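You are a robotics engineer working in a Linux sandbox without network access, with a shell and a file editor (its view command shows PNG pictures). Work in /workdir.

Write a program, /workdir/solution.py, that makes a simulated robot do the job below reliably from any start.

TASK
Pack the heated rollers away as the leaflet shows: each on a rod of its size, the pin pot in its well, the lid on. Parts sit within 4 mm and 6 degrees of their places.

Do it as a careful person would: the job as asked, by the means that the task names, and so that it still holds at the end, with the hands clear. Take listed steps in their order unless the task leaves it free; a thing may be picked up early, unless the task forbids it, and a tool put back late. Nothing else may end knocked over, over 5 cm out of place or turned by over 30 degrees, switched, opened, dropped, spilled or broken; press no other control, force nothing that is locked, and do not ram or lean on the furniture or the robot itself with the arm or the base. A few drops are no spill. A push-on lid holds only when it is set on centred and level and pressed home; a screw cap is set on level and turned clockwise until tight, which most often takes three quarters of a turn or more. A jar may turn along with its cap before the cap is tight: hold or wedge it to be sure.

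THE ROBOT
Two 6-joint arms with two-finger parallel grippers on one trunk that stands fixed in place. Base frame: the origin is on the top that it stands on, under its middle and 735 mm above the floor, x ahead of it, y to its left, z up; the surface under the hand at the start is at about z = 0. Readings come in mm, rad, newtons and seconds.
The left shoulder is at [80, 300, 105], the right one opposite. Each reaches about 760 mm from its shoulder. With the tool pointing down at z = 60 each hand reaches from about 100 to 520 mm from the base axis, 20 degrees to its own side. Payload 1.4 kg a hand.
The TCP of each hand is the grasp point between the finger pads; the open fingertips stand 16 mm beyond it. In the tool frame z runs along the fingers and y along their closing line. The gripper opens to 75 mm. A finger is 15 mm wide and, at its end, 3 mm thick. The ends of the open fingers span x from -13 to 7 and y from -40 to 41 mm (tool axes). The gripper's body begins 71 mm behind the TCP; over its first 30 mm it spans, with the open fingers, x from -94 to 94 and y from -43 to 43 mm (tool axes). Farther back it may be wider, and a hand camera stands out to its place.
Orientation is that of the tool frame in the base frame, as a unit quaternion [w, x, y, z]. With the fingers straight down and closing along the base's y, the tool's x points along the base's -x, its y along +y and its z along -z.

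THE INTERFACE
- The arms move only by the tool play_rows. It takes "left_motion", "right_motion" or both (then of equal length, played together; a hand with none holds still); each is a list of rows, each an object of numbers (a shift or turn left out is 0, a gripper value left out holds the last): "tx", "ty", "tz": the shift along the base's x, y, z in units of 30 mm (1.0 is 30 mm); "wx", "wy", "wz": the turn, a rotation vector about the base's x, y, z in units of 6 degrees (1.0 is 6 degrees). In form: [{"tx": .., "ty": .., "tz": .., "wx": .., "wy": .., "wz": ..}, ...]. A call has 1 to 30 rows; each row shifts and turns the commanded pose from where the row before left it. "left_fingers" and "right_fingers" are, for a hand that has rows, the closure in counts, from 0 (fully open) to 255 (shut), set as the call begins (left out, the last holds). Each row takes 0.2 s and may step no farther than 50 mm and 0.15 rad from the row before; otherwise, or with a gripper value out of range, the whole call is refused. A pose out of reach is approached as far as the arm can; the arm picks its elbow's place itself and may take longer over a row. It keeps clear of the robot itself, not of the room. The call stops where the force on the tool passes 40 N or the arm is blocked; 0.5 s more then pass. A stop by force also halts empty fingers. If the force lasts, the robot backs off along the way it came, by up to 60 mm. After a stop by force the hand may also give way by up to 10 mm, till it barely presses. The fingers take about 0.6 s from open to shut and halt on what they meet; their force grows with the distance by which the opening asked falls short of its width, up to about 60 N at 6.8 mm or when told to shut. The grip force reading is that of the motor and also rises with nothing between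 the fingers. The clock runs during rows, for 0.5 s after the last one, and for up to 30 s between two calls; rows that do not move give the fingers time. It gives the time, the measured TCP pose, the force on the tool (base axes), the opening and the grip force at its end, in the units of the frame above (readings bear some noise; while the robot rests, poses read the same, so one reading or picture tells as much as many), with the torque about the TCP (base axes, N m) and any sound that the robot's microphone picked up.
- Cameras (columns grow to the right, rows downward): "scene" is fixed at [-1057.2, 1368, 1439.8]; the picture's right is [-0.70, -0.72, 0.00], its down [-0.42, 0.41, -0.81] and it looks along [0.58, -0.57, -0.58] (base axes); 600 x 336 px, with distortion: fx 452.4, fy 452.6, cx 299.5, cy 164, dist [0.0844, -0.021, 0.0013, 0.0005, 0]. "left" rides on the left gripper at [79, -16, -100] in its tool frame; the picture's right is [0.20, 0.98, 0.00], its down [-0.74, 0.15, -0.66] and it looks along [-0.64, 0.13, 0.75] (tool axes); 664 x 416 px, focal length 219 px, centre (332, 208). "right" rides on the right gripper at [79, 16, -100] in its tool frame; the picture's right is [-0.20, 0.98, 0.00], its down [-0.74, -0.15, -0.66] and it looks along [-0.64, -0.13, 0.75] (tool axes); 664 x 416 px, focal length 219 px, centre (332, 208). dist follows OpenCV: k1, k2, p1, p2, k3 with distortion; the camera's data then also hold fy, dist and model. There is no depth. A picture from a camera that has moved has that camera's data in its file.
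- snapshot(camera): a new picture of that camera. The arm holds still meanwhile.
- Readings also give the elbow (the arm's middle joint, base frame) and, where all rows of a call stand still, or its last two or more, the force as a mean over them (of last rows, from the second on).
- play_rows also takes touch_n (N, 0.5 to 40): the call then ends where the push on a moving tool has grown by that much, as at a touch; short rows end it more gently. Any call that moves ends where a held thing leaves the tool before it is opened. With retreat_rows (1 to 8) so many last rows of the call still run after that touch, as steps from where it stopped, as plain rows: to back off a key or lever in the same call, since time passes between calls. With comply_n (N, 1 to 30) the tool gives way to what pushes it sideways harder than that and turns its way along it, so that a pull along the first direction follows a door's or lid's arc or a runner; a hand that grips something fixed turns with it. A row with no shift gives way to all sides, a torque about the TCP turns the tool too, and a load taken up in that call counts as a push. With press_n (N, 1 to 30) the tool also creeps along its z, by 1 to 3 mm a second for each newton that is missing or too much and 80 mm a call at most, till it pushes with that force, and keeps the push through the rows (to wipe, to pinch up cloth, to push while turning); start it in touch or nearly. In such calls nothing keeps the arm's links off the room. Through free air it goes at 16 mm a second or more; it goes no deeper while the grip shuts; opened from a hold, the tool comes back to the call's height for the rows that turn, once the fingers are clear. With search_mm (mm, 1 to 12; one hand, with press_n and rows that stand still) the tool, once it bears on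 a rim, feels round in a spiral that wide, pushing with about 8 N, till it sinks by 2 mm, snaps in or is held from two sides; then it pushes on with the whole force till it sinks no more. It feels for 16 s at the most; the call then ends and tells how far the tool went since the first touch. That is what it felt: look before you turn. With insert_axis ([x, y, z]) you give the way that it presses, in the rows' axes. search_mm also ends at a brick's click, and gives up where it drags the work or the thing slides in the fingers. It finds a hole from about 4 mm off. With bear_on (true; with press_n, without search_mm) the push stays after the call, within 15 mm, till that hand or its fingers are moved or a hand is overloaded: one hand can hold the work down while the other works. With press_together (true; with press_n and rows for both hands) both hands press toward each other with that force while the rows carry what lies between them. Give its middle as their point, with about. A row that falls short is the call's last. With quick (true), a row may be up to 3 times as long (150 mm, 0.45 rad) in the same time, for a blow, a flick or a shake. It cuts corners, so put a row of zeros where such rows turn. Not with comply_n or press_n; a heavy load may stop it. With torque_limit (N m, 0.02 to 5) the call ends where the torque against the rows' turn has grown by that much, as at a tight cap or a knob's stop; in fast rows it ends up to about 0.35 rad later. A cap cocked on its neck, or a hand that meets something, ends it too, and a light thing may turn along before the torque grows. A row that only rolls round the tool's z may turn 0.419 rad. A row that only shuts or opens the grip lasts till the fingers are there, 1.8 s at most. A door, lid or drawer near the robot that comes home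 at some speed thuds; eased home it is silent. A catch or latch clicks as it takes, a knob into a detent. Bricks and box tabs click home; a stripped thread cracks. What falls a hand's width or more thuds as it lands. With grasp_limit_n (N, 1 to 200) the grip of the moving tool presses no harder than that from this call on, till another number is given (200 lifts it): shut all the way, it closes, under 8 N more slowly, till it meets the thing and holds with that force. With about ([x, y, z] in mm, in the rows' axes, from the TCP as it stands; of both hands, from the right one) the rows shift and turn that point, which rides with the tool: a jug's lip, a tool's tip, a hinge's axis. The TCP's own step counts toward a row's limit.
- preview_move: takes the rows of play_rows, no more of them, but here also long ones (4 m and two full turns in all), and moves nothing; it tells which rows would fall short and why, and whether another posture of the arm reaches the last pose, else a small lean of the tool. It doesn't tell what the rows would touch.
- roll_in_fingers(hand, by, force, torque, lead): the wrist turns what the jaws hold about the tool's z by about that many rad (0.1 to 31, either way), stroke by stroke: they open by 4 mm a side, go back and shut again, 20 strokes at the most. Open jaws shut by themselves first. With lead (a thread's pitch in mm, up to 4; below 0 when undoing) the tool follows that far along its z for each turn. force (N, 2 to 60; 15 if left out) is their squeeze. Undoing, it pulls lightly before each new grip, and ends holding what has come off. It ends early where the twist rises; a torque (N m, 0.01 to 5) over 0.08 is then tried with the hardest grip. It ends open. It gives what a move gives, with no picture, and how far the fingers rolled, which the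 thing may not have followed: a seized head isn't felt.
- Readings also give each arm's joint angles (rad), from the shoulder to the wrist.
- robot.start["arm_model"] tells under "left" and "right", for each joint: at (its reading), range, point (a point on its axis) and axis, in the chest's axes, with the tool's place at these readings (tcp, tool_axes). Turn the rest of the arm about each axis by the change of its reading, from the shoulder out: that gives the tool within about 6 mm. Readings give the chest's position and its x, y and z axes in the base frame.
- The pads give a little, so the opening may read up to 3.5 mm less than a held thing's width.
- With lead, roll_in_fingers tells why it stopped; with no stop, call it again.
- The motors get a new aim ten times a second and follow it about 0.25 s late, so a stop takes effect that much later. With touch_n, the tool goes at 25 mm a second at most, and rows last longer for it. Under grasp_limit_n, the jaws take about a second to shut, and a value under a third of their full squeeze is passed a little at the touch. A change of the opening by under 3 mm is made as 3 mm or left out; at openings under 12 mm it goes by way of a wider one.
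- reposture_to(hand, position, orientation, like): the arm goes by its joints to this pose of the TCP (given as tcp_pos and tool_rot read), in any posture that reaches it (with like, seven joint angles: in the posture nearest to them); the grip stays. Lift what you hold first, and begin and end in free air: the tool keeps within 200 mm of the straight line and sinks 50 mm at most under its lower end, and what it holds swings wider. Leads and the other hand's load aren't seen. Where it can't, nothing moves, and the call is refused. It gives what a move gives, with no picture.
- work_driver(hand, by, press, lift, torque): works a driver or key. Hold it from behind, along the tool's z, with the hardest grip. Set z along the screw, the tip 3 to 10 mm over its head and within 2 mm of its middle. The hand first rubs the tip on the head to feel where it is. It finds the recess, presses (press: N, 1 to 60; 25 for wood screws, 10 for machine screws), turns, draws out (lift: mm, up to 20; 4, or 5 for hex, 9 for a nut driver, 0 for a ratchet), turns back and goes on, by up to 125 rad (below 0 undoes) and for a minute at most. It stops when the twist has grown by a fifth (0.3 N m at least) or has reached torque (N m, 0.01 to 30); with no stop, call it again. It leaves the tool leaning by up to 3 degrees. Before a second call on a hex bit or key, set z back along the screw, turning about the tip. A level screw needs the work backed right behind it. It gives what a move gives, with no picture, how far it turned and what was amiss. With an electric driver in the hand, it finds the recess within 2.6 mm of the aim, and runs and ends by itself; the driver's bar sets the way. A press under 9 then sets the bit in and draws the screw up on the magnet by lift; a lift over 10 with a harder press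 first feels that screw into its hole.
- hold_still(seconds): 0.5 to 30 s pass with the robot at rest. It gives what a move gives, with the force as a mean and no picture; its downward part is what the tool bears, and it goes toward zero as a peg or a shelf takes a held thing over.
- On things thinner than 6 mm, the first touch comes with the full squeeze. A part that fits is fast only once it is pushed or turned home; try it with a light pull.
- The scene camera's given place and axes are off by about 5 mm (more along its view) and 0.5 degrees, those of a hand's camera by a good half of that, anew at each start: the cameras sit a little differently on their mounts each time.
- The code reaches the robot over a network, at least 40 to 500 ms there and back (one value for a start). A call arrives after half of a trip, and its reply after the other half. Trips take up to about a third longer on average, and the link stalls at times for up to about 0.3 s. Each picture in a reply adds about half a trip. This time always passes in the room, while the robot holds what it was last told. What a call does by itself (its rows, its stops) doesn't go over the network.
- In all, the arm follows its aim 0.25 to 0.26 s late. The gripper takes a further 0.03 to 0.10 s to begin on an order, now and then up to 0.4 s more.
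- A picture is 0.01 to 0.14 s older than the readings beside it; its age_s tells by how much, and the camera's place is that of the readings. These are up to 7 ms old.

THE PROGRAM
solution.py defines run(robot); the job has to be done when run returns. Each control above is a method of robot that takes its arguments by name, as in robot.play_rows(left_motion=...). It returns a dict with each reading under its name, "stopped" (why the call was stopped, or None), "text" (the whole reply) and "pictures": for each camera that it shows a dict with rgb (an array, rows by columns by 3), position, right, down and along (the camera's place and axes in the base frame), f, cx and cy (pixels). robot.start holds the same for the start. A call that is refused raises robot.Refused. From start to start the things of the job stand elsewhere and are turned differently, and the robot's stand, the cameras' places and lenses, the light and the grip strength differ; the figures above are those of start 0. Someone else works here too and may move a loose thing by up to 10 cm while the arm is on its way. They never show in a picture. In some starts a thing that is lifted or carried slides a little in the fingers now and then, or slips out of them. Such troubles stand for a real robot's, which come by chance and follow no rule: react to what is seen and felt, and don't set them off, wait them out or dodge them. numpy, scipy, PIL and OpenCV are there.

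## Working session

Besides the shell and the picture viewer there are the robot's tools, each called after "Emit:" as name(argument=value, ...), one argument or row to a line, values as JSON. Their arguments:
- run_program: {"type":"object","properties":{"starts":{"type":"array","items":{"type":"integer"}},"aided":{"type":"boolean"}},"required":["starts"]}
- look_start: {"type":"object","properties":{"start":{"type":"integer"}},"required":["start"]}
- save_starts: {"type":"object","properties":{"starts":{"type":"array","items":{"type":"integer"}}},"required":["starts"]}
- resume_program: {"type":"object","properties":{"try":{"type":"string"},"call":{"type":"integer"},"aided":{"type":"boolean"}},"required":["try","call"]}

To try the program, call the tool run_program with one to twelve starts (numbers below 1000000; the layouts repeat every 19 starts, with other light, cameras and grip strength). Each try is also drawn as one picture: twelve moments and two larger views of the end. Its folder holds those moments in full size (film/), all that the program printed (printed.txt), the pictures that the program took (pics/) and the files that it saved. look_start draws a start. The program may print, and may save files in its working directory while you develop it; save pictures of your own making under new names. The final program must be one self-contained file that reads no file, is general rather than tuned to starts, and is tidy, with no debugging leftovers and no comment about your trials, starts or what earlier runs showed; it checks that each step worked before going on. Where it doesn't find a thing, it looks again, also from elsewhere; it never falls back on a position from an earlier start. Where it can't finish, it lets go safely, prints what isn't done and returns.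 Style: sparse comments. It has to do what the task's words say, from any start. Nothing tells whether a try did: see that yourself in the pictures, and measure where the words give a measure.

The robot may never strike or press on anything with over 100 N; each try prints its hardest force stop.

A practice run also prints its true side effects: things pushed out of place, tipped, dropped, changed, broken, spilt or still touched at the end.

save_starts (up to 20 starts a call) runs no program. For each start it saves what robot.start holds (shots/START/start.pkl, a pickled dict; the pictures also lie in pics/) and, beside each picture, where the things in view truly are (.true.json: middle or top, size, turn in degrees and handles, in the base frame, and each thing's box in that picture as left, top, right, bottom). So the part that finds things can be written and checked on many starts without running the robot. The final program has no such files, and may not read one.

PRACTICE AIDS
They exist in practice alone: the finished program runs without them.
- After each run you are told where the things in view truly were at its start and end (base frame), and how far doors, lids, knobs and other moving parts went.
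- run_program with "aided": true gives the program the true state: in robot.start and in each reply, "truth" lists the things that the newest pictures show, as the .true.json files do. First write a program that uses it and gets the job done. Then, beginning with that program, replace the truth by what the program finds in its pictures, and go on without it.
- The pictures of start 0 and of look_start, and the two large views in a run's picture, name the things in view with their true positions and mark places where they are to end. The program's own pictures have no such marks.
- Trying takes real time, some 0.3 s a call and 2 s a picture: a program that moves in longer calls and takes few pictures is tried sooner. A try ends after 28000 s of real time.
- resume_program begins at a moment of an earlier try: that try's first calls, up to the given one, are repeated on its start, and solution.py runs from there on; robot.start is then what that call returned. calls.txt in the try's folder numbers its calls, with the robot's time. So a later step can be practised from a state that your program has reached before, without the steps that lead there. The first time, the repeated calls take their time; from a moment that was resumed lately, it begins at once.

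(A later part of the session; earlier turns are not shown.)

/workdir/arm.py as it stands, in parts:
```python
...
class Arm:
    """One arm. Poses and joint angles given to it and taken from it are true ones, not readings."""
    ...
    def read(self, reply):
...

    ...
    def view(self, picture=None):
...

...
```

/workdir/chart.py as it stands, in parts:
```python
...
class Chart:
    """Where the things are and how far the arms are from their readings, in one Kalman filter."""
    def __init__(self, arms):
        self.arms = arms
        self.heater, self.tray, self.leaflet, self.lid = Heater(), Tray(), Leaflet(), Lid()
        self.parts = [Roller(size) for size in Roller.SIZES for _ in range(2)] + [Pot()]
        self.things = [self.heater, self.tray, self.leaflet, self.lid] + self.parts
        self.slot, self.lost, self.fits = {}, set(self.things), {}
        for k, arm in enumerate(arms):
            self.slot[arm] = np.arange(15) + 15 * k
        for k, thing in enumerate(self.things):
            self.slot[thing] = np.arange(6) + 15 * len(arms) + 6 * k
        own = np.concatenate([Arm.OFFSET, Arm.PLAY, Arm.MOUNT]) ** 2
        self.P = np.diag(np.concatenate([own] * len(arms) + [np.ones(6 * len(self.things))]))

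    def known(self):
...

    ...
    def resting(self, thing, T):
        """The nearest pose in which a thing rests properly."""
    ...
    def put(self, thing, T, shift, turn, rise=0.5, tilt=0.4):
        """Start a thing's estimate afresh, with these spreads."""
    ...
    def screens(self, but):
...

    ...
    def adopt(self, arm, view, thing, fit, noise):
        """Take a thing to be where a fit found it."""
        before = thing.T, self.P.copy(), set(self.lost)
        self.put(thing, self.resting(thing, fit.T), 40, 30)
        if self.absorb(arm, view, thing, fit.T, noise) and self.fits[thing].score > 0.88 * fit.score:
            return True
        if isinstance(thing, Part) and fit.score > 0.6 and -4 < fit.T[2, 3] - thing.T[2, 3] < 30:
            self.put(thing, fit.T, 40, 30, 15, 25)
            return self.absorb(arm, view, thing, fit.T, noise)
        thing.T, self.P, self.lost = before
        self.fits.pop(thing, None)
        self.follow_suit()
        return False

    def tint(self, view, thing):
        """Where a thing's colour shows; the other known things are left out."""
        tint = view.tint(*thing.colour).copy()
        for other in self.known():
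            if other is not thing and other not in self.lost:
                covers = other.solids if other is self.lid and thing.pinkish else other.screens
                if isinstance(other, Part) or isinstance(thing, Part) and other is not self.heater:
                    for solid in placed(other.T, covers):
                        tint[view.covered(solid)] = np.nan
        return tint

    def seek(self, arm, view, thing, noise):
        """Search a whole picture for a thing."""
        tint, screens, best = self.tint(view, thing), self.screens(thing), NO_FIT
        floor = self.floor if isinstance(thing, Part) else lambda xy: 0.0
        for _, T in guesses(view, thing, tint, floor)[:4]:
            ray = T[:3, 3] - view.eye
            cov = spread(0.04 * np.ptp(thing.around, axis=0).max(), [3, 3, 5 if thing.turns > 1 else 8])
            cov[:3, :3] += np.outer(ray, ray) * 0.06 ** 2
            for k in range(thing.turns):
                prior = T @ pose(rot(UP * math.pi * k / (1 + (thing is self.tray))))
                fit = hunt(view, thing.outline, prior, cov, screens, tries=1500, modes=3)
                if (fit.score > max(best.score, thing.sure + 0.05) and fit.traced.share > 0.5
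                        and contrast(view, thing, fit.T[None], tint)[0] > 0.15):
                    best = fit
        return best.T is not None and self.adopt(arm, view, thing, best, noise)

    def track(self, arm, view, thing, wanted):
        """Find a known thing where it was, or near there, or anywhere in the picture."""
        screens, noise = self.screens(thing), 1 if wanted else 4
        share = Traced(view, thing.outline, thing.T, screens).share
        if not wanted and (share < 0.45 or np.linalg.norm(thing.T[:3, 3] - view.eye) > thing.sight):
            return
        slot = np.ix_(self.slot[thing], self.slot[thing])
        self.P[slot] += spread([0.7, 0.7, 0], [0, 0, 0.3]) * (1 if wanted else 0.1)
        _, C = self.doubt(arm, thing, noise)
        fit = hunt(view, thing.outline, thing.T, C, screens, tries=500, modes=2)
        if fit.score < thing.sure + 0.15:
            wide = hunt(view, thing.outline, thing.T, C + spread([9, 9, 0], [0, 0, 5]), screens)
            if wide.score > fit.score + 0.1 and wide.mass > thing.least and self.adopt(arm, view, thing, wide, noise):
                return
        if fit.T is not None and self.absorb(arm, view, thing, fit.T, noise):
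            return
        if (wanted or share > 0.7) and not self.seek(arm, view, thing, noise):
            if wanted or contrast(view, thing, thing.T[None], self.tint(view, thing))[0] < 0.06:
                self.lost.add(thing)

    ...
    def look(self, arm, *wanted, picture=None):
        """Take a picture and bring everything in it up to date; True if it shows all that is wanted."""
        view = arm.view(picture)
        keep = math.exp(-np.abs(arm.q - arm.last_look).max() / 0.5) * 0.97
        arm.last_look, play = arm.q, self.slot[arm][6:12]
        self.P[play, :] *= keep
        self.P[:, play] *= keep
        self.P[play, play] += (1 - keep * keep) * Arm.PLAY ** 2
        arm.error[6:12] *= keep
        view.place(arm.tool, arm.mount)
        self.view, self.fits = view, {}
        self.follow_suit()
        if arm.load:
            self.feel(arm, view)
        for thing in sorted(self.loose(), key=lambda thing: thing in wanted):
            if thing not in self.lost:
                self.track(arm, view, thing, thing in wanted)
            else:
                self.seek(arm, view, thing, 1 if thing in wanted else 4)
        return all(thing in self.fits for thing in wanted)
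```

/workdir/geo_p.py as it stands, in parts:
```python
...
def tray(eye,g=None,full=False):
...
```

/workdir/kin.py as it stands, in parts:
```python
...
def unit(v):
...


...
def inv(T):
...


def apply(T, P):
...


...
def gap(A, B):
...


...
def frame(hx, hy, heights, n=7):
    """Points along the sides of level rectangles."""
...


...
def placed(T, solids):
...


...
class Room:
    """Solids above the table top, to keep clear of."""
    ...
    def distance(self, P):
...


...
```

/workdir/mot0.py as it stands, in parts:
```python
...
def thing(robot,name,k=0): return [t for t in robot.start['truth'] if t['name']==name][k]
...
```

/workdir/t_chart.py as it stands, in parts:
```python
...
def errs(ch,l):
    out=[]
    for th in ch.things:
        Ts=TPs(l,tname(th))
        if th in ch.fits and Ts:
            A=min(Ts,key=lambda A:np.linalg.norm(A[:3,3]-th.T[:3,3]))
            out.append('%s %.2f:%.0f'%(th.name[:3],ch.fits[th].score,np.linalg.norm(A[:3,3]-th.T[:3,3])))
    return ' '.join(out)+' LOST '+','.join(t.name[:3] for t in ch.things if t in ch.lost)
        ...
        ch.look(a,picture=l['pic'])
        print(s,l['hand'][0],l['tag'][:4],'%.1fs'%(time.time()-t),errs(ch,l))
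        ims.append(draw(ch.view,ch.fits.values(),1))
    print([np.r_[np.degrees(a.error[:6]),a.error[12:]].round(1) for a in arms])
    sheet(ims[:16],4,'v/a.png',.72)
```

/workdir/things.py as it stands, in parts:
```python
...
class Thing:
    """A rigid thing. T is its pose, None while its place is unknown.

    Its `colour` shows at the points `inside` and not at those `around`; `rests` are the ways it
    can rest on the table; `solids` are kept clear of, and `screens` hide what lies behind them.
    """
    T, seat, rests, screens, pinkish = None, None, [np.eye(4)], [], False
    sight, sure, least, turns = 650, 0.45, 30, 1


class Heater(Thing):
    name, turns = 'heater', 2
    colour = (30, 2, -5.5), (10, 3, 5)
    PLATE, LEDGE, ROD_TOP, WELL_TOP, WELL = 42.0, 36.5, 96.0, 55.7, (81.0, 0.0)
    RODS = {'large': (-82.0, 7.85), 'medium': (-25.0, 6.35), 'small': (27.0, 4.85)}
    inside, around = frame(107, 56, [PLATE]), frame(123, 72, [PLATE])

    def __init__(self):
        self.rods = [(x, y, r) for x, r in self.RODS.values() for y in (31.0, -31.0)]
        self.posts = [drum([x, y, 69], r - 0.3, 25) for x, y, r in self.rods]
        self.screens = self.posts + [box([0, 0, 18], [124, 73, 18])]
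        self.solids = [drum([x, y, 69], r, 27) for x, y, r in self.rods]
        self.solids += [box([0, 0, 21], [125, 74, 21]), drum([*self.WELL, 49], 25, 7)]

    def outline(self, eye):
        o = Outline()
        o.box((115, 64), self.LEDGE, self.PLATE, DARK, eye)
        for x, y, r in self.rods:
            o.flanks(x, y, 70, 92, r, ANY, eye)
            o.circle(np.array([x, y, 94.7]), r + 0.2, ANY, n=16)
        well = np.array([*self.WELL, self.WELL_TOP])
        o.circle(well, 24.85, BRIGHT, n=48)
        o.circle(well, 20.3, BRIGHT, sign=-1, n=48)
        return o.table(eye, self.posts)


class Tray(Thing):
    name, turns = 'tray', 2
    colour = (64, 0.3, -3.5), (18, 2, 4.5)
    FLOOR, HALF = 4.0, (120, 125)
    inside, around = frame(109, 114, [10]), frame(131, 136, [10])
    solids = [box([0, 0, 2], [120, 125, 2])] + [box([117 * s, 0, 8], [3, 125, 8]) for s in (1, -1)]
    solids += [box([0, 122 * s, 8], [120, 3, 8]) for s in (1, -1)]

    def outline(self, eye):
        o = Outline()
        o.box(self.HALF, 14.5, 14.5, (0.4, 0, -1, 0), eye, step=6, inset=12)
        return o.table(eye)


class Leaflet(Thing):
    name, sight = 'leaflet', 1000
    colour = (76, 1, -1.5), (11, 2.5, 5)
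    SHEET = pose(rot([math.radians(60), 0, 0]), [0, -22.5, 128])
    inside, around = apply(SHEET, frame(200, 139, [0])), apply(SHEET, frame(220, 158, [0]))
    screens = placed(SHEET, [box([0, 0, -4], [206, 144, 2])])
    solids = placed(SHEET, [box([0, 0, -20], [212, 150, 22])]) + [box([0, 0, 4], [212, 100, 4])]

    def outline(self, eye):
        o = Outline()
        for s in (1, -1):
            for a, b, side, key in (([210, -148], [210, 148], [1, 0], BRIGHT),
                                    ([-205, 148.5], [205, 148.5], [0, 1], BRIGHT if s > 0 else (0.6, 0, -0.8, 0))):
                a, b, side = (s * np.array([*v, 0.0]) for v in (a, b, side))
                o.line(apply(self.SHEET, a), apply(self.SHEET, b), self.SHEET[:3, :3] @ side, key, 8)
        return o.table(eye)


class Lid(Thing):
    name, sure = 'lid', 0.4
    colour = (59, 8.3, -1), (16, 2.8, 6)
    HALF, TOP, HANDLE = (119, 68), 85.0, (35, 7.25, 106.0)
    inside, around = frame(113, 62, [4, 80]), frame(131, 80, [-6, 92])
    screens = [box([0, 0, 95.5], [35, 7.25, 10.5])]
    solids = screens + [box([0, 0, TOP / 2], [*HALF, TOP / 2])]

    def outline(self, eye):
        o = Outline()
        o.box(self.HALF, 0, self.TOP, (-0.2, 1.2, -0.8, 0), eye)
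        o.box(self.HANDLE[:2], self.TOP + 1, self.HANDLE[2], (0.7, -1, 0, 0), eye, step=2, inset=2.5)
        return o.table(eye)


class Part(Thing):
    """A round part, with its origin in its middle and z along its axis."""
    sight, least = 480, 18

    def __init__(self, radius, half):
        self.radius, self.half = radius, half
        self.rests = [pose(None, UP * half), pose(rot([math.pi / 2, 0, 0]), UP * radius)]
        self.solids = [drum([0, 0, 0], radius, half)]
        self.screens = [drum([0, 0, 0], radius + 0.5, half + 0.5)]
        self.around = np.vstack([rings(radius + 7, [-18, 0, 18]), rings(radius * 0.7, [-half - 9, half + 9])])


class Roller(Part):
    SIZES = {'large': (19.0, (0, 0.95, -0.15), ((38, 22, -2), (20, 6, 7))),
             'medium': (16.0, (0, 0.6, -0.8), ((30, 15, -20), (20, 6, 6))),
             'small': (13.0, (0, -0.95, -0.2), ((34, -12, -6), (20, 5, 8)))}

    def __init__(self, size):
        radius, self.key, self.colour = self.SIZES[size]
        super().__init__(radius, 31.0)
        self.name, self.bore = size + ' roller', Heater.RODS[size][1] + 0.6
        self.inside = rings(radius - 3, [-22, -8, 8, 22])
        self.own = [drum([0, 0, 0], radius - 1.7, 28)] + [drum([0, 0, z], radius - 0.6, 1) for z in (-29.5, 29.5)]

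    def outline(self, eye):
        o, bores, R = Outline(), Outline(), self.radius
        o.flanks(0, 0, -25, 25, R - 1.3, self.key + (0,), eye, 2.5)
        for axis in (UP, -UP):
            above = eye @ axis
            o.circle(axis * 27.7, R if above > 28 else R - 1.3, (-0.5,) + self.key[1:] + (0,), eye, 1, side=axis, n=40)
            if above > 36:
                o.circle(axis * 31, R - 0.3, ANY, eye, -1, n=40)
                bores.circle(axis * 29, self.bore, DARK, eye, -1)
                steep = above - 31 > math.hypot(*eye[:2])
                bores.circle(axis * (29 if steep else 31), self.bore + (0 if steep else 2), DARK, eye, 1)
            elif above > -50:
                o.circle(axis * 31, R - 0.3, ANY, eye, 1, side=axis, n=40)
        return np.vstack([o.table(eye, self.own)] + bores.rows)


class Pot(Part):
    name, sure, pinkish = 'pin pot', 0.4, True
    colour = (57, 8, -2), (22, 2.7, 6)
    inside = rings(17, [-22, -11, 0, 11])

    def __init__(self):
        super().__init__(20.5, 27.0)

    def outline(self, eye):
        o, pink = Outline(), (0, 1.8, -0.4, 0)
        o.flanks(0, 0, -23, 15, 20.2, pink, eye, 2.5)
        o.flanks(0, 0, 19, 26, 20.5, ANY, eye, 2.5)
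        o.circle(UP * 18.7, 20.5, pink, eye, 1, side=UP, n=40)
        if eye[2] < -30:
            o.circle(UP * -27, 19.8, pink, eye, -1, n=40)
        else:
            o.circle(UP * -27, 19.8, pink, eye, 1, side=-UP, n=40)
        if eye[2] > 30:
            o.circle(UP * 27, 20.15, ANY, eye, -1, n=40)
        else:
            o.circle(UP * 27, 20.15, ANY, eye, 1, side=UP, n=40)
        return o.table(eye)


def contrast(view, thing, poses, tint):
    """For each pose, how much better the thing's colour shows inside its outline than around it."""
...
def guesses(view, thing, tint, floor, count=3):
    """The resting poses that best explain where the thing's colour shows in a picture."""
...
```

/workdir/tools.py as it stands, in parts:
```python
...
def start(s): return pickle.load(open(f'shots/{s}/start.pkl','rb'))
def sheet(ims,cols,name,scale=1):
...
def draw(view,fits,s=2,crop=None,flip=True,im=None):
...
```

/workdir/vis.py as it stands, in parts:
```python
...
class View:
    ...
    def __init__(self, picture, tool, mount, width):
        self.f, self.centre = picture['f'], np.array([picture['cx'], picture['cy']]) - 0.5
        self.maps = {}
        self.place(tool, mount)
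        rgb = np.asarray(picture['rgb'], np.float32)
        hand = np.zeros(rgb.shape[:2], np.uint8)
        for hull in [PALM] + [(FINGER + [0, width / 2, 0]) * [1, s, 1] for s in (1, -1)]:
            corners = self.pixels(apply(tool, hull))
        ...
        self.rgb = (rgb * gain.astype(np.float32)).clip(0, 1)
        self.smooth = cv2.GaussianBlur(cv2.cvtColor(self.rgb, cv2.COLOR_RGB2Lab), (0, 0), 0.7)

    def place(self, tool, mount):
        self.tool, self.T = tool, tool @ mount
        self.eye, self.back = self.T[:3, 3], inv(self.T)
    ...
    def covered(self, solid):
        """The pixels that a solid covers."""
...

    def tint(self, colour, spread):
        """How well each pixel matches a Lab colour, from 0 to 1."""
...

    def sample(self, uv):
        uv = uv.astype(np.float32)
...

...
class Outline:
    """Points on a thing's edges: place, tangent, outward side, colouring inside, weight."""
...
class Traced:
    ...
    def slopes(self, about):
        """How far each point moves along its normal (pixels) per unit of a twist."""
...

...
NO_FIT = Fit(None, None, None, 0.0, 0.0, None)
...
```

```bash
cd /workdir; python - <<'E'
s=open('chart.py').read()
s=s.replace("self.things = [self.heater, self.tray, self.leaflet, self.lid] + self.parts","self.things = [self.heater] + self.parts + [self.lid, self.tray, self.leaflet]")
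s=s.replace("""        self.put(thing, self.resting(thing, fit.T), 40, 30)
""","""        self.put(thing, self.resting(thing, fit.T), 40, 30, 3 if self.tray.T is None else 0.5)
""")
s=s.replace("""        tint, screens, best = self.tint(view, thing), self.screens(thing), NO_FIT
""","""        tint, screens, best = self.tint(view, thing), self.screens(thing), NO_FIT
        if thing.plain and not self.trued(arm):
            return False
""")
s=s.replace("""                if (fit.score > max(best.score, thing.sure + 0.05) and fit.traced.share > 0.5
                        and contrast(view, thing, fit.T[None], tint)[0] > 0.15):
""","""                if (fit.score > max(best.score, thing.sure + 0.05) and fit.traced.share > 0.5
                        and contrast(view, thing, fit.T[None], tint)[0] > 0.15 and self.possible(thing, fit.T)):
""")
s=s.replace("""    def seek(self,""",'''    def trued(self, arm):
        """Whether the tilt of the arm's camera is known well."""
        J = arm.slopes(np.zeros(3))[3:5]
        return np.trace(J @ self.P[np.ix_(self.slot[arm], self.slot[arm])] @ J.T) < math.radians(1.5) ** 2

    def possible(self, thing, T):
        """A thing is on the table in front of the robot, and not where another one is."""
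        if T[0, 3] < 20 or thing.plain and T[2, 2] < 0.995:
            return False
        others = [o for o in self.known() if o is not thing and o not in self.lost and o is not self.tray]
        if thing is self.tray:
            on_it = [p for p in others if isinstance(p, Part) and np.abs(apply(inv(T), p.T[:3, 3])[:2]).max() < 115]
            return len(on_it) > 1 if thing.T is None else gap(T, thing.T)[0] < 150
        solids = [s for o in others for s in placed(o.T, o.solids)]
        return not solids or Room(solids).distance(apply(T, thing.inside)).min() > -7

    def seek(self,''')
s=s.replace("""        screens, noise = self.screens(thing), 1 if wanted else 4
""","""        screens = self.screens(thing)
""")
s=s.replace("def track(self, arm, view, thing, wanted):","def track(self, arm, view, thing, noise, wanted):")
s=s.replace("""            if thing not in self.lost:
                self.track(arm, view, thing, thing in wanted)
            else:
                self.seek(arm, view, thing, 1 if thing in wanted else 4)
""","""            noise = 1 if thing in wanted else 10 if thing.plain else 4
            if thing in self.lost:
                self.seek(arm, view, thing, noise)
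            else:
                self.track(arm, view, thing, noise, thing in wanted)
""")
open('chart.py','w').write(s)
t=open('things.py').read()
t=t.replace("T, seat, rests, screens, pinkish = None, None, [np.eye(4)], [], False","T, seat, rests, screens, pinkish, plain = None, None, [np.eye(4)], [], False, False")
t=t.replace("name, turns = 'tray', 2","name, turns, plain, sure = 'tray', 2, True, 0.55").replace("name, sight = 'leaflet', 1000","name, sight, plain, sure = 'leaflet', 1000, True, 0.62")
t=t.replace("sight, least = 480, 18","sight, least = 560, 18")
open('things.py','w').write(t)
s=open('t_chart.py').read()
s=s.replace("out.append('%s %.2f:%.0f'%(th.name[:3],ch.fits[th].score,np.linalg.norm(A[:3,3]-th.T[:3,3])))","e=np.linalg.norm(A[:3,3]-th.T[:3,3])\n            if e>28 or ch.fits[th].score<.6 and th.name!='pin pot': out.append('%s %.2f:%.0f'%(th.name[:3],ch.fits[th].score,e))")
s=s.replace("        print(s,l['hand'][0],l['tag'][:4],'%.1fs'%(time.time()-t),errs(ch,l))","        e=errs(ch,l)\n        if e.strip()!='LOST' and (len(ims)>2 or not e.startswith(' LOST')): print(s,len(ims),l['hand'][0],l['tag'][:4],'%.1fs'%(time.time()-t),e)")
s=s.replace("    print([np.r_","    0 and print([np.r_")
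open('t_chart.py','w').write(s)
E
python t_chart.py 0 1 2 3 5 7 9 10 11 13 16 17 | cut -c1-150
```

```text
0 3 l heat 0.6s  LOST lar
0 4 l heat 0.6s  LOST lar
0 5 l lid 0.1s  LOST lar
0 6 l lid 0.4s lid 0.59:5 LOST lar
0 7 r surv 0.9s  LOST lar
0 8 r surv 0.7s  LOST lar
0 9 r surv 0.5s  LOST lar
0 10 r heat 0.3s lid 0.51:6 LOST lar
0 11 r tray 0.5s  LOST lar
0 12 r tray 0.9s  LOST lar
1 3 l heat 0.8s  LOST lea
1 4 l heat 0.8s  LOST lea
1 5 l lid 0.3s  LOST lea
1 6 l lid 0.2s  LOST lea
1 7 r surv 0.9s  LOST lea
1 8 r surv 0.7s  LOST lea
2 0 l surv 1.5s lid 0.55:5 LOST hea,lar,lar,med,med,sma,sma,pin,tra,lea
2 3 l heat 0.8s  LOST lea
2 4 l heat 0.7s  LOST lea
2 5 l lid 0.3s  LOST lea
2 6 l lid 0.3s lid 0.45:5 LOST lea
2 7 r surv 0.7s  LOST lea
2 8 r surv 0.6s  LOST lea
2 9 r surv 0.7s  LOST lea
2 13 r tray 0.7s lid 0.45:8 LOST 
3 1 l surv 1.6s med 0.86:30 pin 0.67:37 LOST lar,lar,med,sma,sma,tra,lea
3 3 l heat 0.8s  LOST sma,tra,lea
3 4 l heat 1.2s  LOST sma,lea
3 5 l lid 0.3s  LOST sma,lea
3 6 l lid 0.4s  LOST sma,lea
3 7 r surv 1.2s  LOST sma,lea
3 8 r surv 0.5s  LOST sma,lea
3 9 r surv 1.3s  LOST sma
3 10 r heat 0.2s  LOST sma
3 11 r tray 0.4s  LOST sma
3 12 r tray 0.7s  LOST sma
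3 13 r tray 0.8s lid 0.49:13 LOST 
5 0 l surv 1.5s lid 0.53:12 LOST lar,lar,med,med,sma,sma,pin,tra,lea
5 3 l heat 0.6s  LOST lar
5 4 l heat 0.7s  LOST lar
5 5 l lid 0.2s lid 0.54:18 LOST lar
5 6 l lid 0.2s lid 0.48:18 LOST lar
5 9 r surv 0.7s lid 0.52:23 LOST 
5 10 r heat 0.4s lid 0.51:24 LOST 
7 3 l heat 0.6s  LOST lar,sma
7 4 l heat 0.5s  LOST lar,sma
7 5 l lid 0.1s lid 0.59:1 LOST lar,sma
7 6 l lid 0.1s  LOST lar,sma
7 7 r surv 1.0s  LOST sma
7 8 r surv 0.6s  LOST sma
7 9 r surv 0.4s  LOST sma
7 10 r heat 0.4s lid 0.56:4 LOST sma
7 11 r tray 0.4s  LOST sma
7 12 r tray 0.5s  LOST sma
9 1 l surv 1.2s lid 0.57:15 LOST lar,lar,med,sma,sma,tra,lea
9 3 l heat 0.8s  LOST lar,sma,lea
9 4 l heat 1.0s sma 0.59:5 LOST lar,lea
9 5 l lid 0.3s  LOST lar,lea
9 6 l lid 0.3s  LOST lar,lea
9 7 r surv 1.1s  LOST lea
9 8 r surv 0.7s  LOST lea
9 9 r surv 0.6s  LOST lea
9 10 r heat 0.6s  LOST lea
9 11 r tray 0.6s  LOST lea
9 12 r tray 0.8s  LOST lea
9 13 r tray 0.7s  LOST lea
10 1 l surv 2.1s lar 0.56:41 lar 0.76:32 med 0.88:37 sma 0.80:32 pin 0.65:33 LOST lea
10 2 l surv 0.9s med 0.88:31 LOST lea
10 3 l heat 0.9s med 0.87:30 LOST lea
10 4 l heat 0.6s tra 0.76:29 LOST lea
10 5 l lid 0.3s  LOST lea
10 6 l lid 0.3s  LOST lea
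10 7 r surv 0.9s  LOST lea
10 8 r surv 0.5s  LOST lea
10 9 r surv 0.7s  LOST lea
10 10 r heat 0.4s lid 0.59:17 LOST lea
10 11 r tray 0.7s  LOST lea
10 12 r tray 0.7s  LOST lea
10 13 r tray 0.9s lid 0.43:17 LOST lea
11 1 l surv 1.5s lid 0.49:12 LOST lar,lar,med,sma,lea
11 3 l heat 0.7s  LOST lar,lea
11 4 l heat 0.7s  LOST lar,lea
11 5 l lid 0.3s  LOST lar,lea
11 6 l lid 0.4s lid 0.50:12 LOST lar,lea
11 7 r surv 1.1s  LOST lea
11 8 r surv 0.6s  LOST lea
11 9 r surv 0.6s lea 0.77:431 LOST 
13 1 l surv 1.5s med 0.77:33 LOST lar,lar,med,sma,sma,pin,tra,lea
13 3 l heat 1.0s  LOST lar,sma,pin,lea
13 4 l heat 1.0s  LOST lar,sma,lea
13 5 l lid 0.4s  LOST lar,sma,lea
13 6 l lid 0.3s  LOST lar,sma,lea
13 7 r surv 1.2s  LOST sma,lea
13 8 r surv 0.8s  LOST sma
13 9 r surv 0.4s lid 0.58:9 LOST sma
13 10 r heat 0.7s  LOST sma
13 11 r tray 0.4s  LOST sma
13 12 r tray 0.5s  LOST sma
13 13 r tray 0.6s  LOST sma
16 2 l surv 1.1s lea 0.68:444 LOST 
17 3 l heat 0.7s  LOST lar,sma,lea
17 4 l heat 0.9s  LOST lar,sma,lea
17 5 l lid 0.3s  LOST lar,sma,lea
17 6 l lid 0.2s  LOST lar,sma,lea
17 7 r surv 1.0s  LOST sma,lea
17 8 r surv 0.6s  LOST sma,lea
17 9 r surv 0.6s lid 0.58:2 LOST sma,lea
17 10 r heat 0.5s  LOST sma,lea
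17 11 r tray 0.6s  LOST sma,lea
17 12 r tray 0.7s  LOST sma,lea
17 13 r tray 0.8s  LOST lea
```

```bash
cd /workdir; cat > t_seek.py <<'E'
from t_guess import *
from chart import *
import sys,chart
class Rob: pass
s,k,name=int(sys.argv[1]),int(sys.argv[2]),sys.argv[3]
r=Rob();r.start=start(s);arms=[Arm(r,'left'),Arm(r,'right')];ch=Chart(arms);A=dict(zip(('left','right'),arms))
for l in [l for l in logs if l['start']==s][:k+1]:
    a=A[l['hand']];a.width=l['width'];ch.look(a,picture=l['pic'])
th=[t for t in ch.things if t.name.startswith(name) and t in ch.lost][0];v=ch.view
print([(t.name[:3],t.T[:3,3].round()) for t in ch.known()],ch.trued(a))
tint=ch.tint(v,th);fits=[]
oh=chart.hunt
def h(*x,**kw):
    f=oh(*x,**kw)
    if f.T is not None: print(x[2][:3,3].round(),x[2][:3,2].round(1),x[2][:3,1].round(1),'->',f.T[:3,3].round(),round(f.score,2),round(f.traced.share,2),contrast(v,th,f.T[None],tint).round(2),ch.possible(th,f.T));fits.append(f)
    return f
chart.hunt=h
print([round(g[0],2) for g in guesses(v,th,tint,ch.floor)]);print(ch.seek(a,v,th,4))
t=np.nan_to_num(tint,nan=-1);im=np.dstack([t.clip(0,1),t.clip(0,1),np.abs(t)])*255
sheet([draw(v,fits,1),im[::-1,::-1].astype(np.uint8)],2,'v/%s.png'%sys.argv[4])
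E
python t_seek.py 0 7 lar 1; python t_seek.py 10 8 lea 2; python t_seek.py 9 8 lea 3; python t_seek.py 13 7 sma 4; python -c "
import cv2,numpy as np
cv2.imwrite('v/a.png',np.vstack([cv2.imread(f'v/{i}.png') for i in (1,2,3,4)]))"
```

```text
[('hea', array([342., 174.,   0.])), ('lar', array([ 400., -102.,   35.])), ('med', array([ 397., -241.,   32.])), ('med', array([ 326., -102.,   33.])), ('sma', array([ 255., -115.,   16.])), ('sma', array([ 403., -170.,   35.])), ('pin', array([ 335., -199.,   28.])), ('lid', array([393., 549.,   0.])), ('tra', array([ 327., -161.,    2.])), ('lea', array([584.,  62.,   0.]))] True
[np.float64(0.31), np.float64(0.29), np.float64(0.28), np.float64(0.28), np.float64(0.25)]
[ 528. -643.   31.] [0. 0. 1.] [ 0.8 -0.7  0. ] -> [ 514. -620.   52.] 0.28 1.0 [0.22] True
[ 500. -680.   19.] [-0.1  1.   0. ] [ 0. -0.  1.] -> [ 511. -701.   11.] 0.31 0.69 [0.15] True
[ 544. -660.   31.] [0. 0. 1.] [1.  0.3 0. ] -> [ 546. -662.   33.] 0.27 1.0 [0.25] True
[ 556. -669.   19.] [ 1.  -0.1  0. ] [-0.  0.  1.] -> [ 548. -661.   20.] 0.28 1.0 [0.21] True
False
[('hea', array([292., 180.,   2.])), ('lar', array([361., -87.,  35.])), ('lar', array([ 232., -216.,   20.])), ('med', array([ 364., -225.,   32.])), ('med', array([287., -91.,  33.])), ('sma', array([ 368., -156.,   33.])), ('sma', array([ 216., -107.,   16.])), ('pin', array([ 300., -187.,   28.])), ('lid', array([263., 423.,  -1.])), ('tra', array([ 290., -144.,    4.]))] True
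[np.float64(0.25), np.float64(0.23), np.float64(0.21)]
[ 106. -109.    0.] [0. 0. 1.] [-0.3 -1.   0. ] -> [ 107. -109.    1.] 0.29 0.22 [0.36] True
[564. 622.   0.] [0. 0. 1.] [ 0.4 -0.9  0. ] -> [540. 574.  28.] 0.42 0.35 [0.2] True
[377.  33.   0.] [0. 0. 1.] [-0.3  1.   0. ] -> [390.  59.   4.] 0.55 0.34 [0.03] True
False
[('hea', array([250.,  13.,   1.])), ('lar', array([ 408., -168.,   32.])), ('lar', array([ 291., -311.,   23.])), ('med', array([ 333., -180.,   33.])), ('med', array([ 427., -305.,   32.])), ('sma', array([ 422., -235.,   32.])), ('sma', array([ 264., -204.,   17.])), ('pin', array([ 357., -273.,   29.])), ('lid', array([347., 397.,  -4.])), ('tra', array([ 349., -246.,   -0.]))] True
[np.float64(0.37), np.float64(0.29), np.float64(0.28)]
[610. -71.   0.] [0. 0. 1.] [ 1. -0.  0.] -> [611. -80.   5.] 0.92 0.48 [0.37] True
[311. -24.   0.] [0. 0. 1.] [0.9 0.4 0. ] -> [309. -17.  19.] 0.16 0.18 [0.06] False
[ 816. -152.    0.] [0. 0. 1.] [0.9 0.3 0. ] -> [ 863. -203.  -57.] 0.41 0.48 [0.08] True
False
[('hea', array([360., -16.,  -1.])), ('lar', array([ 407., -252.,   32.])), ('lar', array([ 270., -375.,   23.])), ('med', array([ 332., -254.,   31.])), ('med', array([ 406., -393.,   31.])), ('sma', array([ 410., -321.,   33.])), ('pin', array([ 340., -348.,   31.])), ('lid', array([264., 293.,  -1.])), ('tra', array([ 339., -320.,   -0.]))] True
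[np.float64(0.2), np.float64(0.17)]
[645. -57.  13.] [0.8 0.6 0. ] [-0. -0.  1.] -> [633. -64.  15.] 0.32 1.0 [0.1] True
[ 261. -262.   17.] [0.2 1.  0. ] [-0. -0.  1.] -> [ 260. -267.   15.] 0.78 1.0 [0.12] True
False
```

View /workdir/v/a.png

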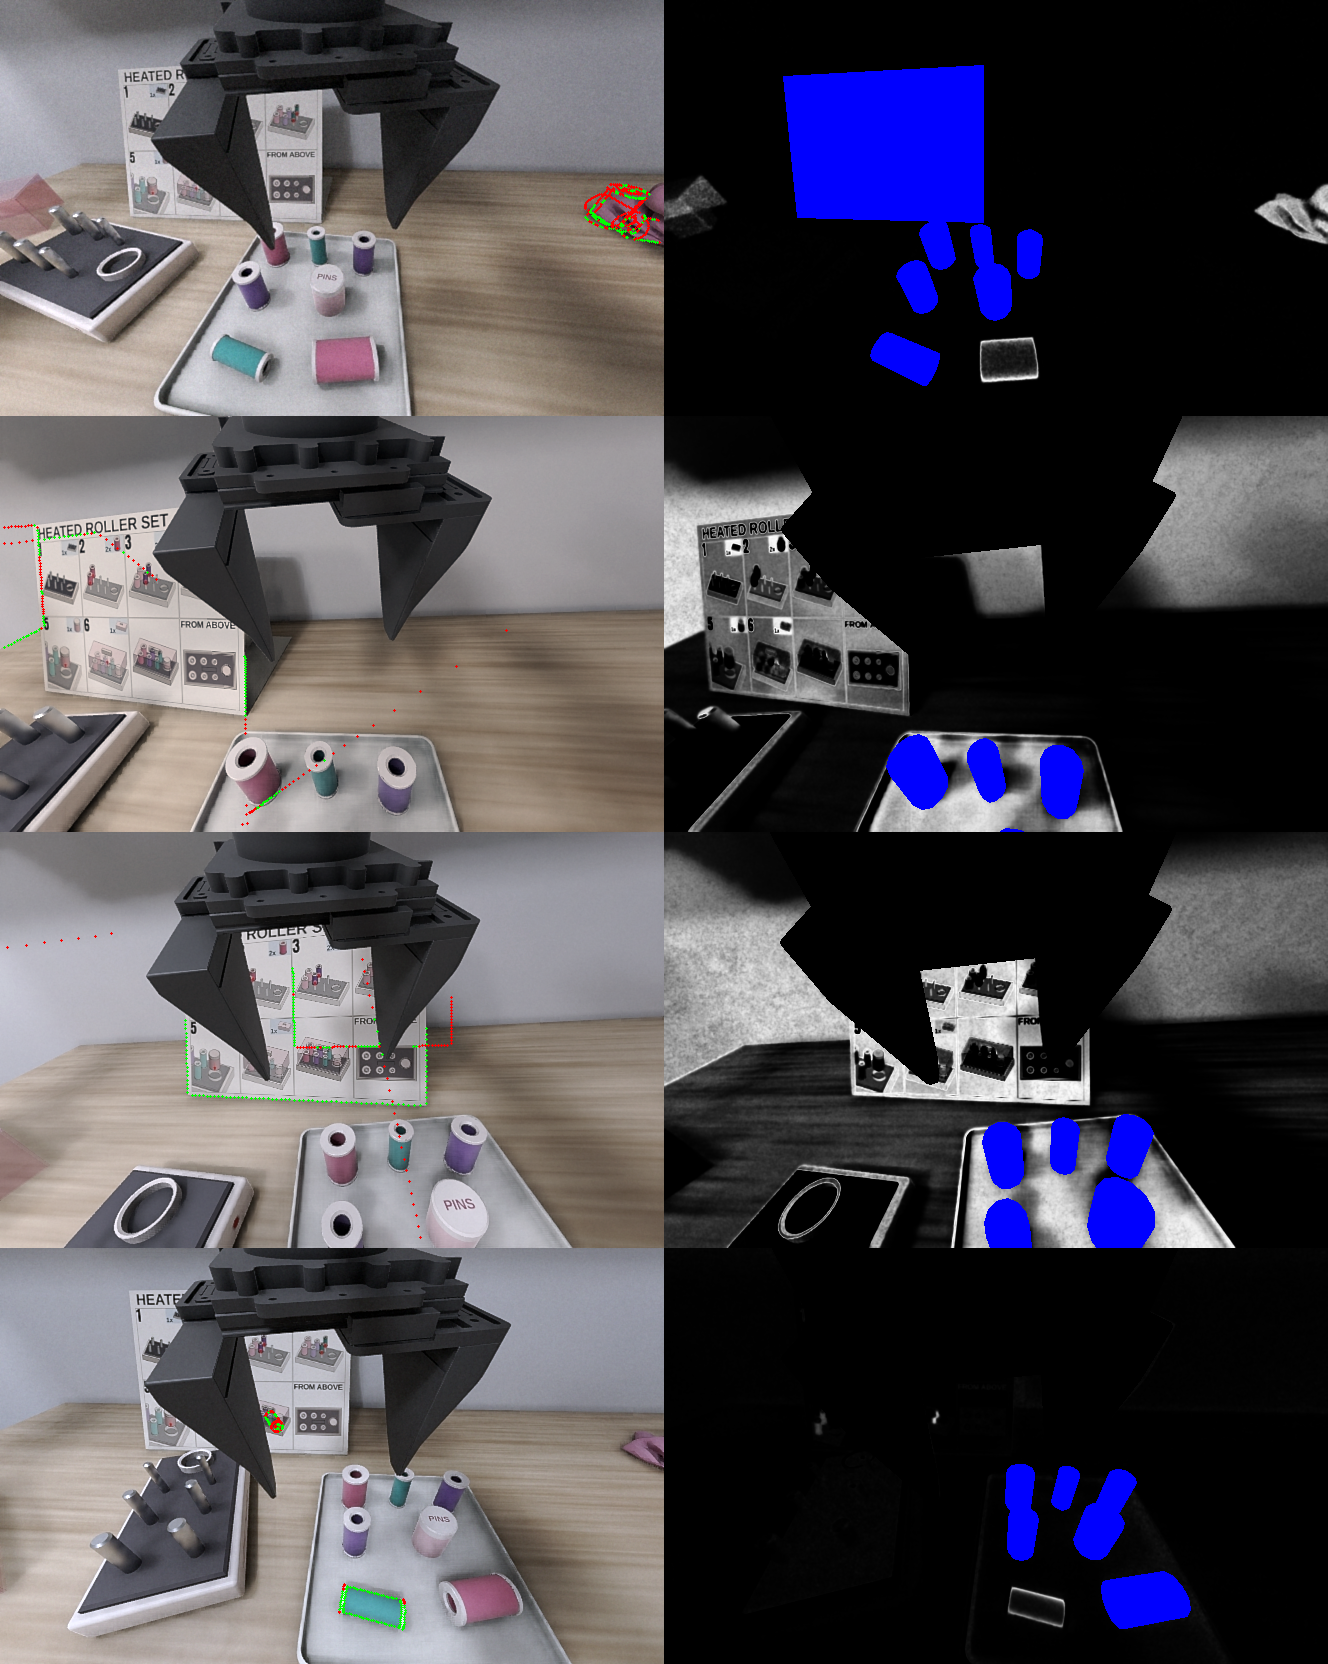

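```bash
cd /workdir; python - <<'E'
s=open('vis.py').read()
a=s.index("    def tint(self");b=s.index("    def sample(")
s=s[:a]+s[b:]
s=s.replace("""(0, 0), 0.7)

""","""(0, 0), 0.7)
        self.hues = np.dstack([self.smooth[..., 0], self.smooth[..., 1:] * 70 / (self.smooth[..., :1] + 16)])

""",1)
open('vis.py','w').write(s)
t=open('things.py').read()
t=t.replace("""turns = 650, 0.45, 30, 1
""",'''turns = 650, 0.45, 30, 1

    def tint(self, view):
        """How well each pixel matches the thing's colour, from 0 to 1."""
        d = (view.hues - np.float32(self.colour[0])) / np.float32(self.colour[1])
        return np.exp(-0.5 * (d * d).sum(-1)) * ~view.blind
''')
t=t.replace("colour = (30, 2, -5.5), (10, 3, 5)","colour = (30, 3, -8), (11, 4.5, 7.5)").replace("colour = (64, 0.3, -3.5), (18, 2, 4.5)","colour = (64, 0.3, -3), (18, 2, 4.5)")
t=t.replace("    colour = (76, 1, -1.5), (11, 2.5, 5)\n","").replace("colour = (59, 8.3, -1), (16, 2.8, 6)","colour = (59, 8, -1), (18, 2.8, 6)")
t=t.replace("((38, 22, -2), (20, 6, 7))","((42, 31, -3), (30, 8, 9))").replace("((30, 15, -20), (20, 6, 6))","((34, 24, -32), (30, 8, 9))").replace("((34, -12, -6), (20, 5, 8))","((40, -20, -8), (30, 7, 10))")
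t=t.replace("apply(SHEET, frame(200, 139, [0])), apply(SHEET, frame(220, 158, [0]))","apply(SHEET, frame(185, 125, [0])), apply(SHEET, frame(240, 178, [0]))")
t=t.replace("""    def outline(self, eye):
        o = Outline()
        for s in (1, -1):
            for a, b, side""",'''    def tint(self, view):
        """How densely each part of the picture is printed."""
        light = view.smooth[..., 0]
        ink = cv2.morphologyEx(light, cv2.MORPH_BLACKHAT, np.ones((9, 9))) > 10
        return (cv2.GaussianBlur(np.float32(ink & ~view.blind), (0, 0), 6) * 6).clip(0, 1) * ~view.blind

    def outline(self, eye):
        o = Outline()
        for s in (1, -1):
            for a, b, side''')
open('things.py','w').write(t)
s=open('chart.py').read()
s=s.replace("tint = view.tint(*thing.colour).copy()","tint = thing.tint(view)")
s=s.replace("""                covers = other.solids if other is self.lid and thing.pinkish else other.screens
                if isinstance(other, Part) or isinstance(thing, Part) and other is not self.heater:
                    for solid in placed(other.T, covers):
                        tint[view.covered(solid)] = np.nan
""","""                behind = other is self.tray and thing is not self.leaflet or other is self.heater and isinstance(thing, Part)
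                if not behind and (other is not self.lid or thing is not self.heater):
                    for solid in placed(other.T, other.screens if other is self.leaflet else other.solids):
                        tint[view.covered(solid)] = np.nan
""")
s=s.replace("fit.traced.share > 0.5\n","fit.traced.share > 0.45\n")
s=s.replace("""        solids = [s for o""","""        if thing is self.leaflet and unit(T[:3, 3]) @ T[:3, 1] < 0.7:
            return False
        solids = [s for o""")
open('chart.py','w').write(s)
t=open('things.py').read()
t=t.replace("T, seat, rests, screens, pinkish, plain = None, None, [np.eye(4)], [], False, False","T, seat, rests, screens, plain = None, None, [np.eye(4)], [], False").replace("name, sure, pinkish = 'pin pot', 0.4, True","name, sure = 'pin pot', 0.4")
open('things.py','w').write(t)
E
python t_chart.py 0 1 2 3 5 7 9 10 11 13 16 17 | cut -c1-150 | grep -v " l lid\| l heat"
```

```text
0 10 r heat 0.3s lid 0.52:6 LOST 
2 0 l surv 1.1s lid 0.55:5 LOST hea,lar,lar,med,med,sma,sma,pin,tra,lea
2 7 r surv 0.9s lea 0.71:58 LOST 
2 8 r surv 0.7s lea 0.65:59 LOST 
2 13 r tray 0.7s lid 0.45:8 LOST 
3 1 l surv 2.0s med 0.85:28 pin 0.67:35 lea 0.86:29 LOST lar,lar,med,sma
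3 7 r surv 1.0s lea 0.68:47 LOST 
3 8 r surv 0.5s lea 0.66:48 LOST 
3 13 r tray 0.8s lid 0.49:14 LOST 
5 0 l surv 1.4s lid 0.53:12 LOST lar,lar,med,med,sma,sma,pin,tra,lea
5 1 l surv 1.4s med 0.53:21 LOST lar,lar,sma,lea
5 2 l surv 1.1s med 0.48:31 LOST lar
5 9 r surv 0.7s lid 0.52:23 LOST 
5 10 r heat 0.4s lid 0.51:24 LOST 
7 10 r heat 0.5s lid 0.56:3 LOST 
9 1 l surv 1.4s lid 0.57:15 LOST lar,lar,med,sma,sma,lea
9 7 r surv 1.2s  LOST lea
9 8 r surv 0.7s lea 0.80:71 LOST 
9 12 r tray 0.7s lea 0.63:63 LOST 
10 1 l surv 2.2s lar 0.56:39 med 0.88:37 sma 0.79:31 pin 0.65:32 LOST lar
10 2 l surv 1.0s med 0.88:31 LOST 
10 10 r heat 0.3s lid 0.59:17 LOST 
10 13 r tray 0.8s lid 0.44:17 LOST 
11 1 l surv 1.9s lid 0.49:12 LOST lar,lar,med,sma,lea
13 1 l surv 1.7s med 0.77:34 LOST lar,lar,med,sma,sma,pin,tra,lea
13 9 r surv 0.4s lid 0.58:10 LOST 
16 1 l surv 1.7s med 0.57:31 LOST lar,med,sma
17 1 l surv 1.8s sma 0.48:29 LOST lar,lar,med,lea
17 9 r surv 0.5s lid 0.59:2 LOST 
```

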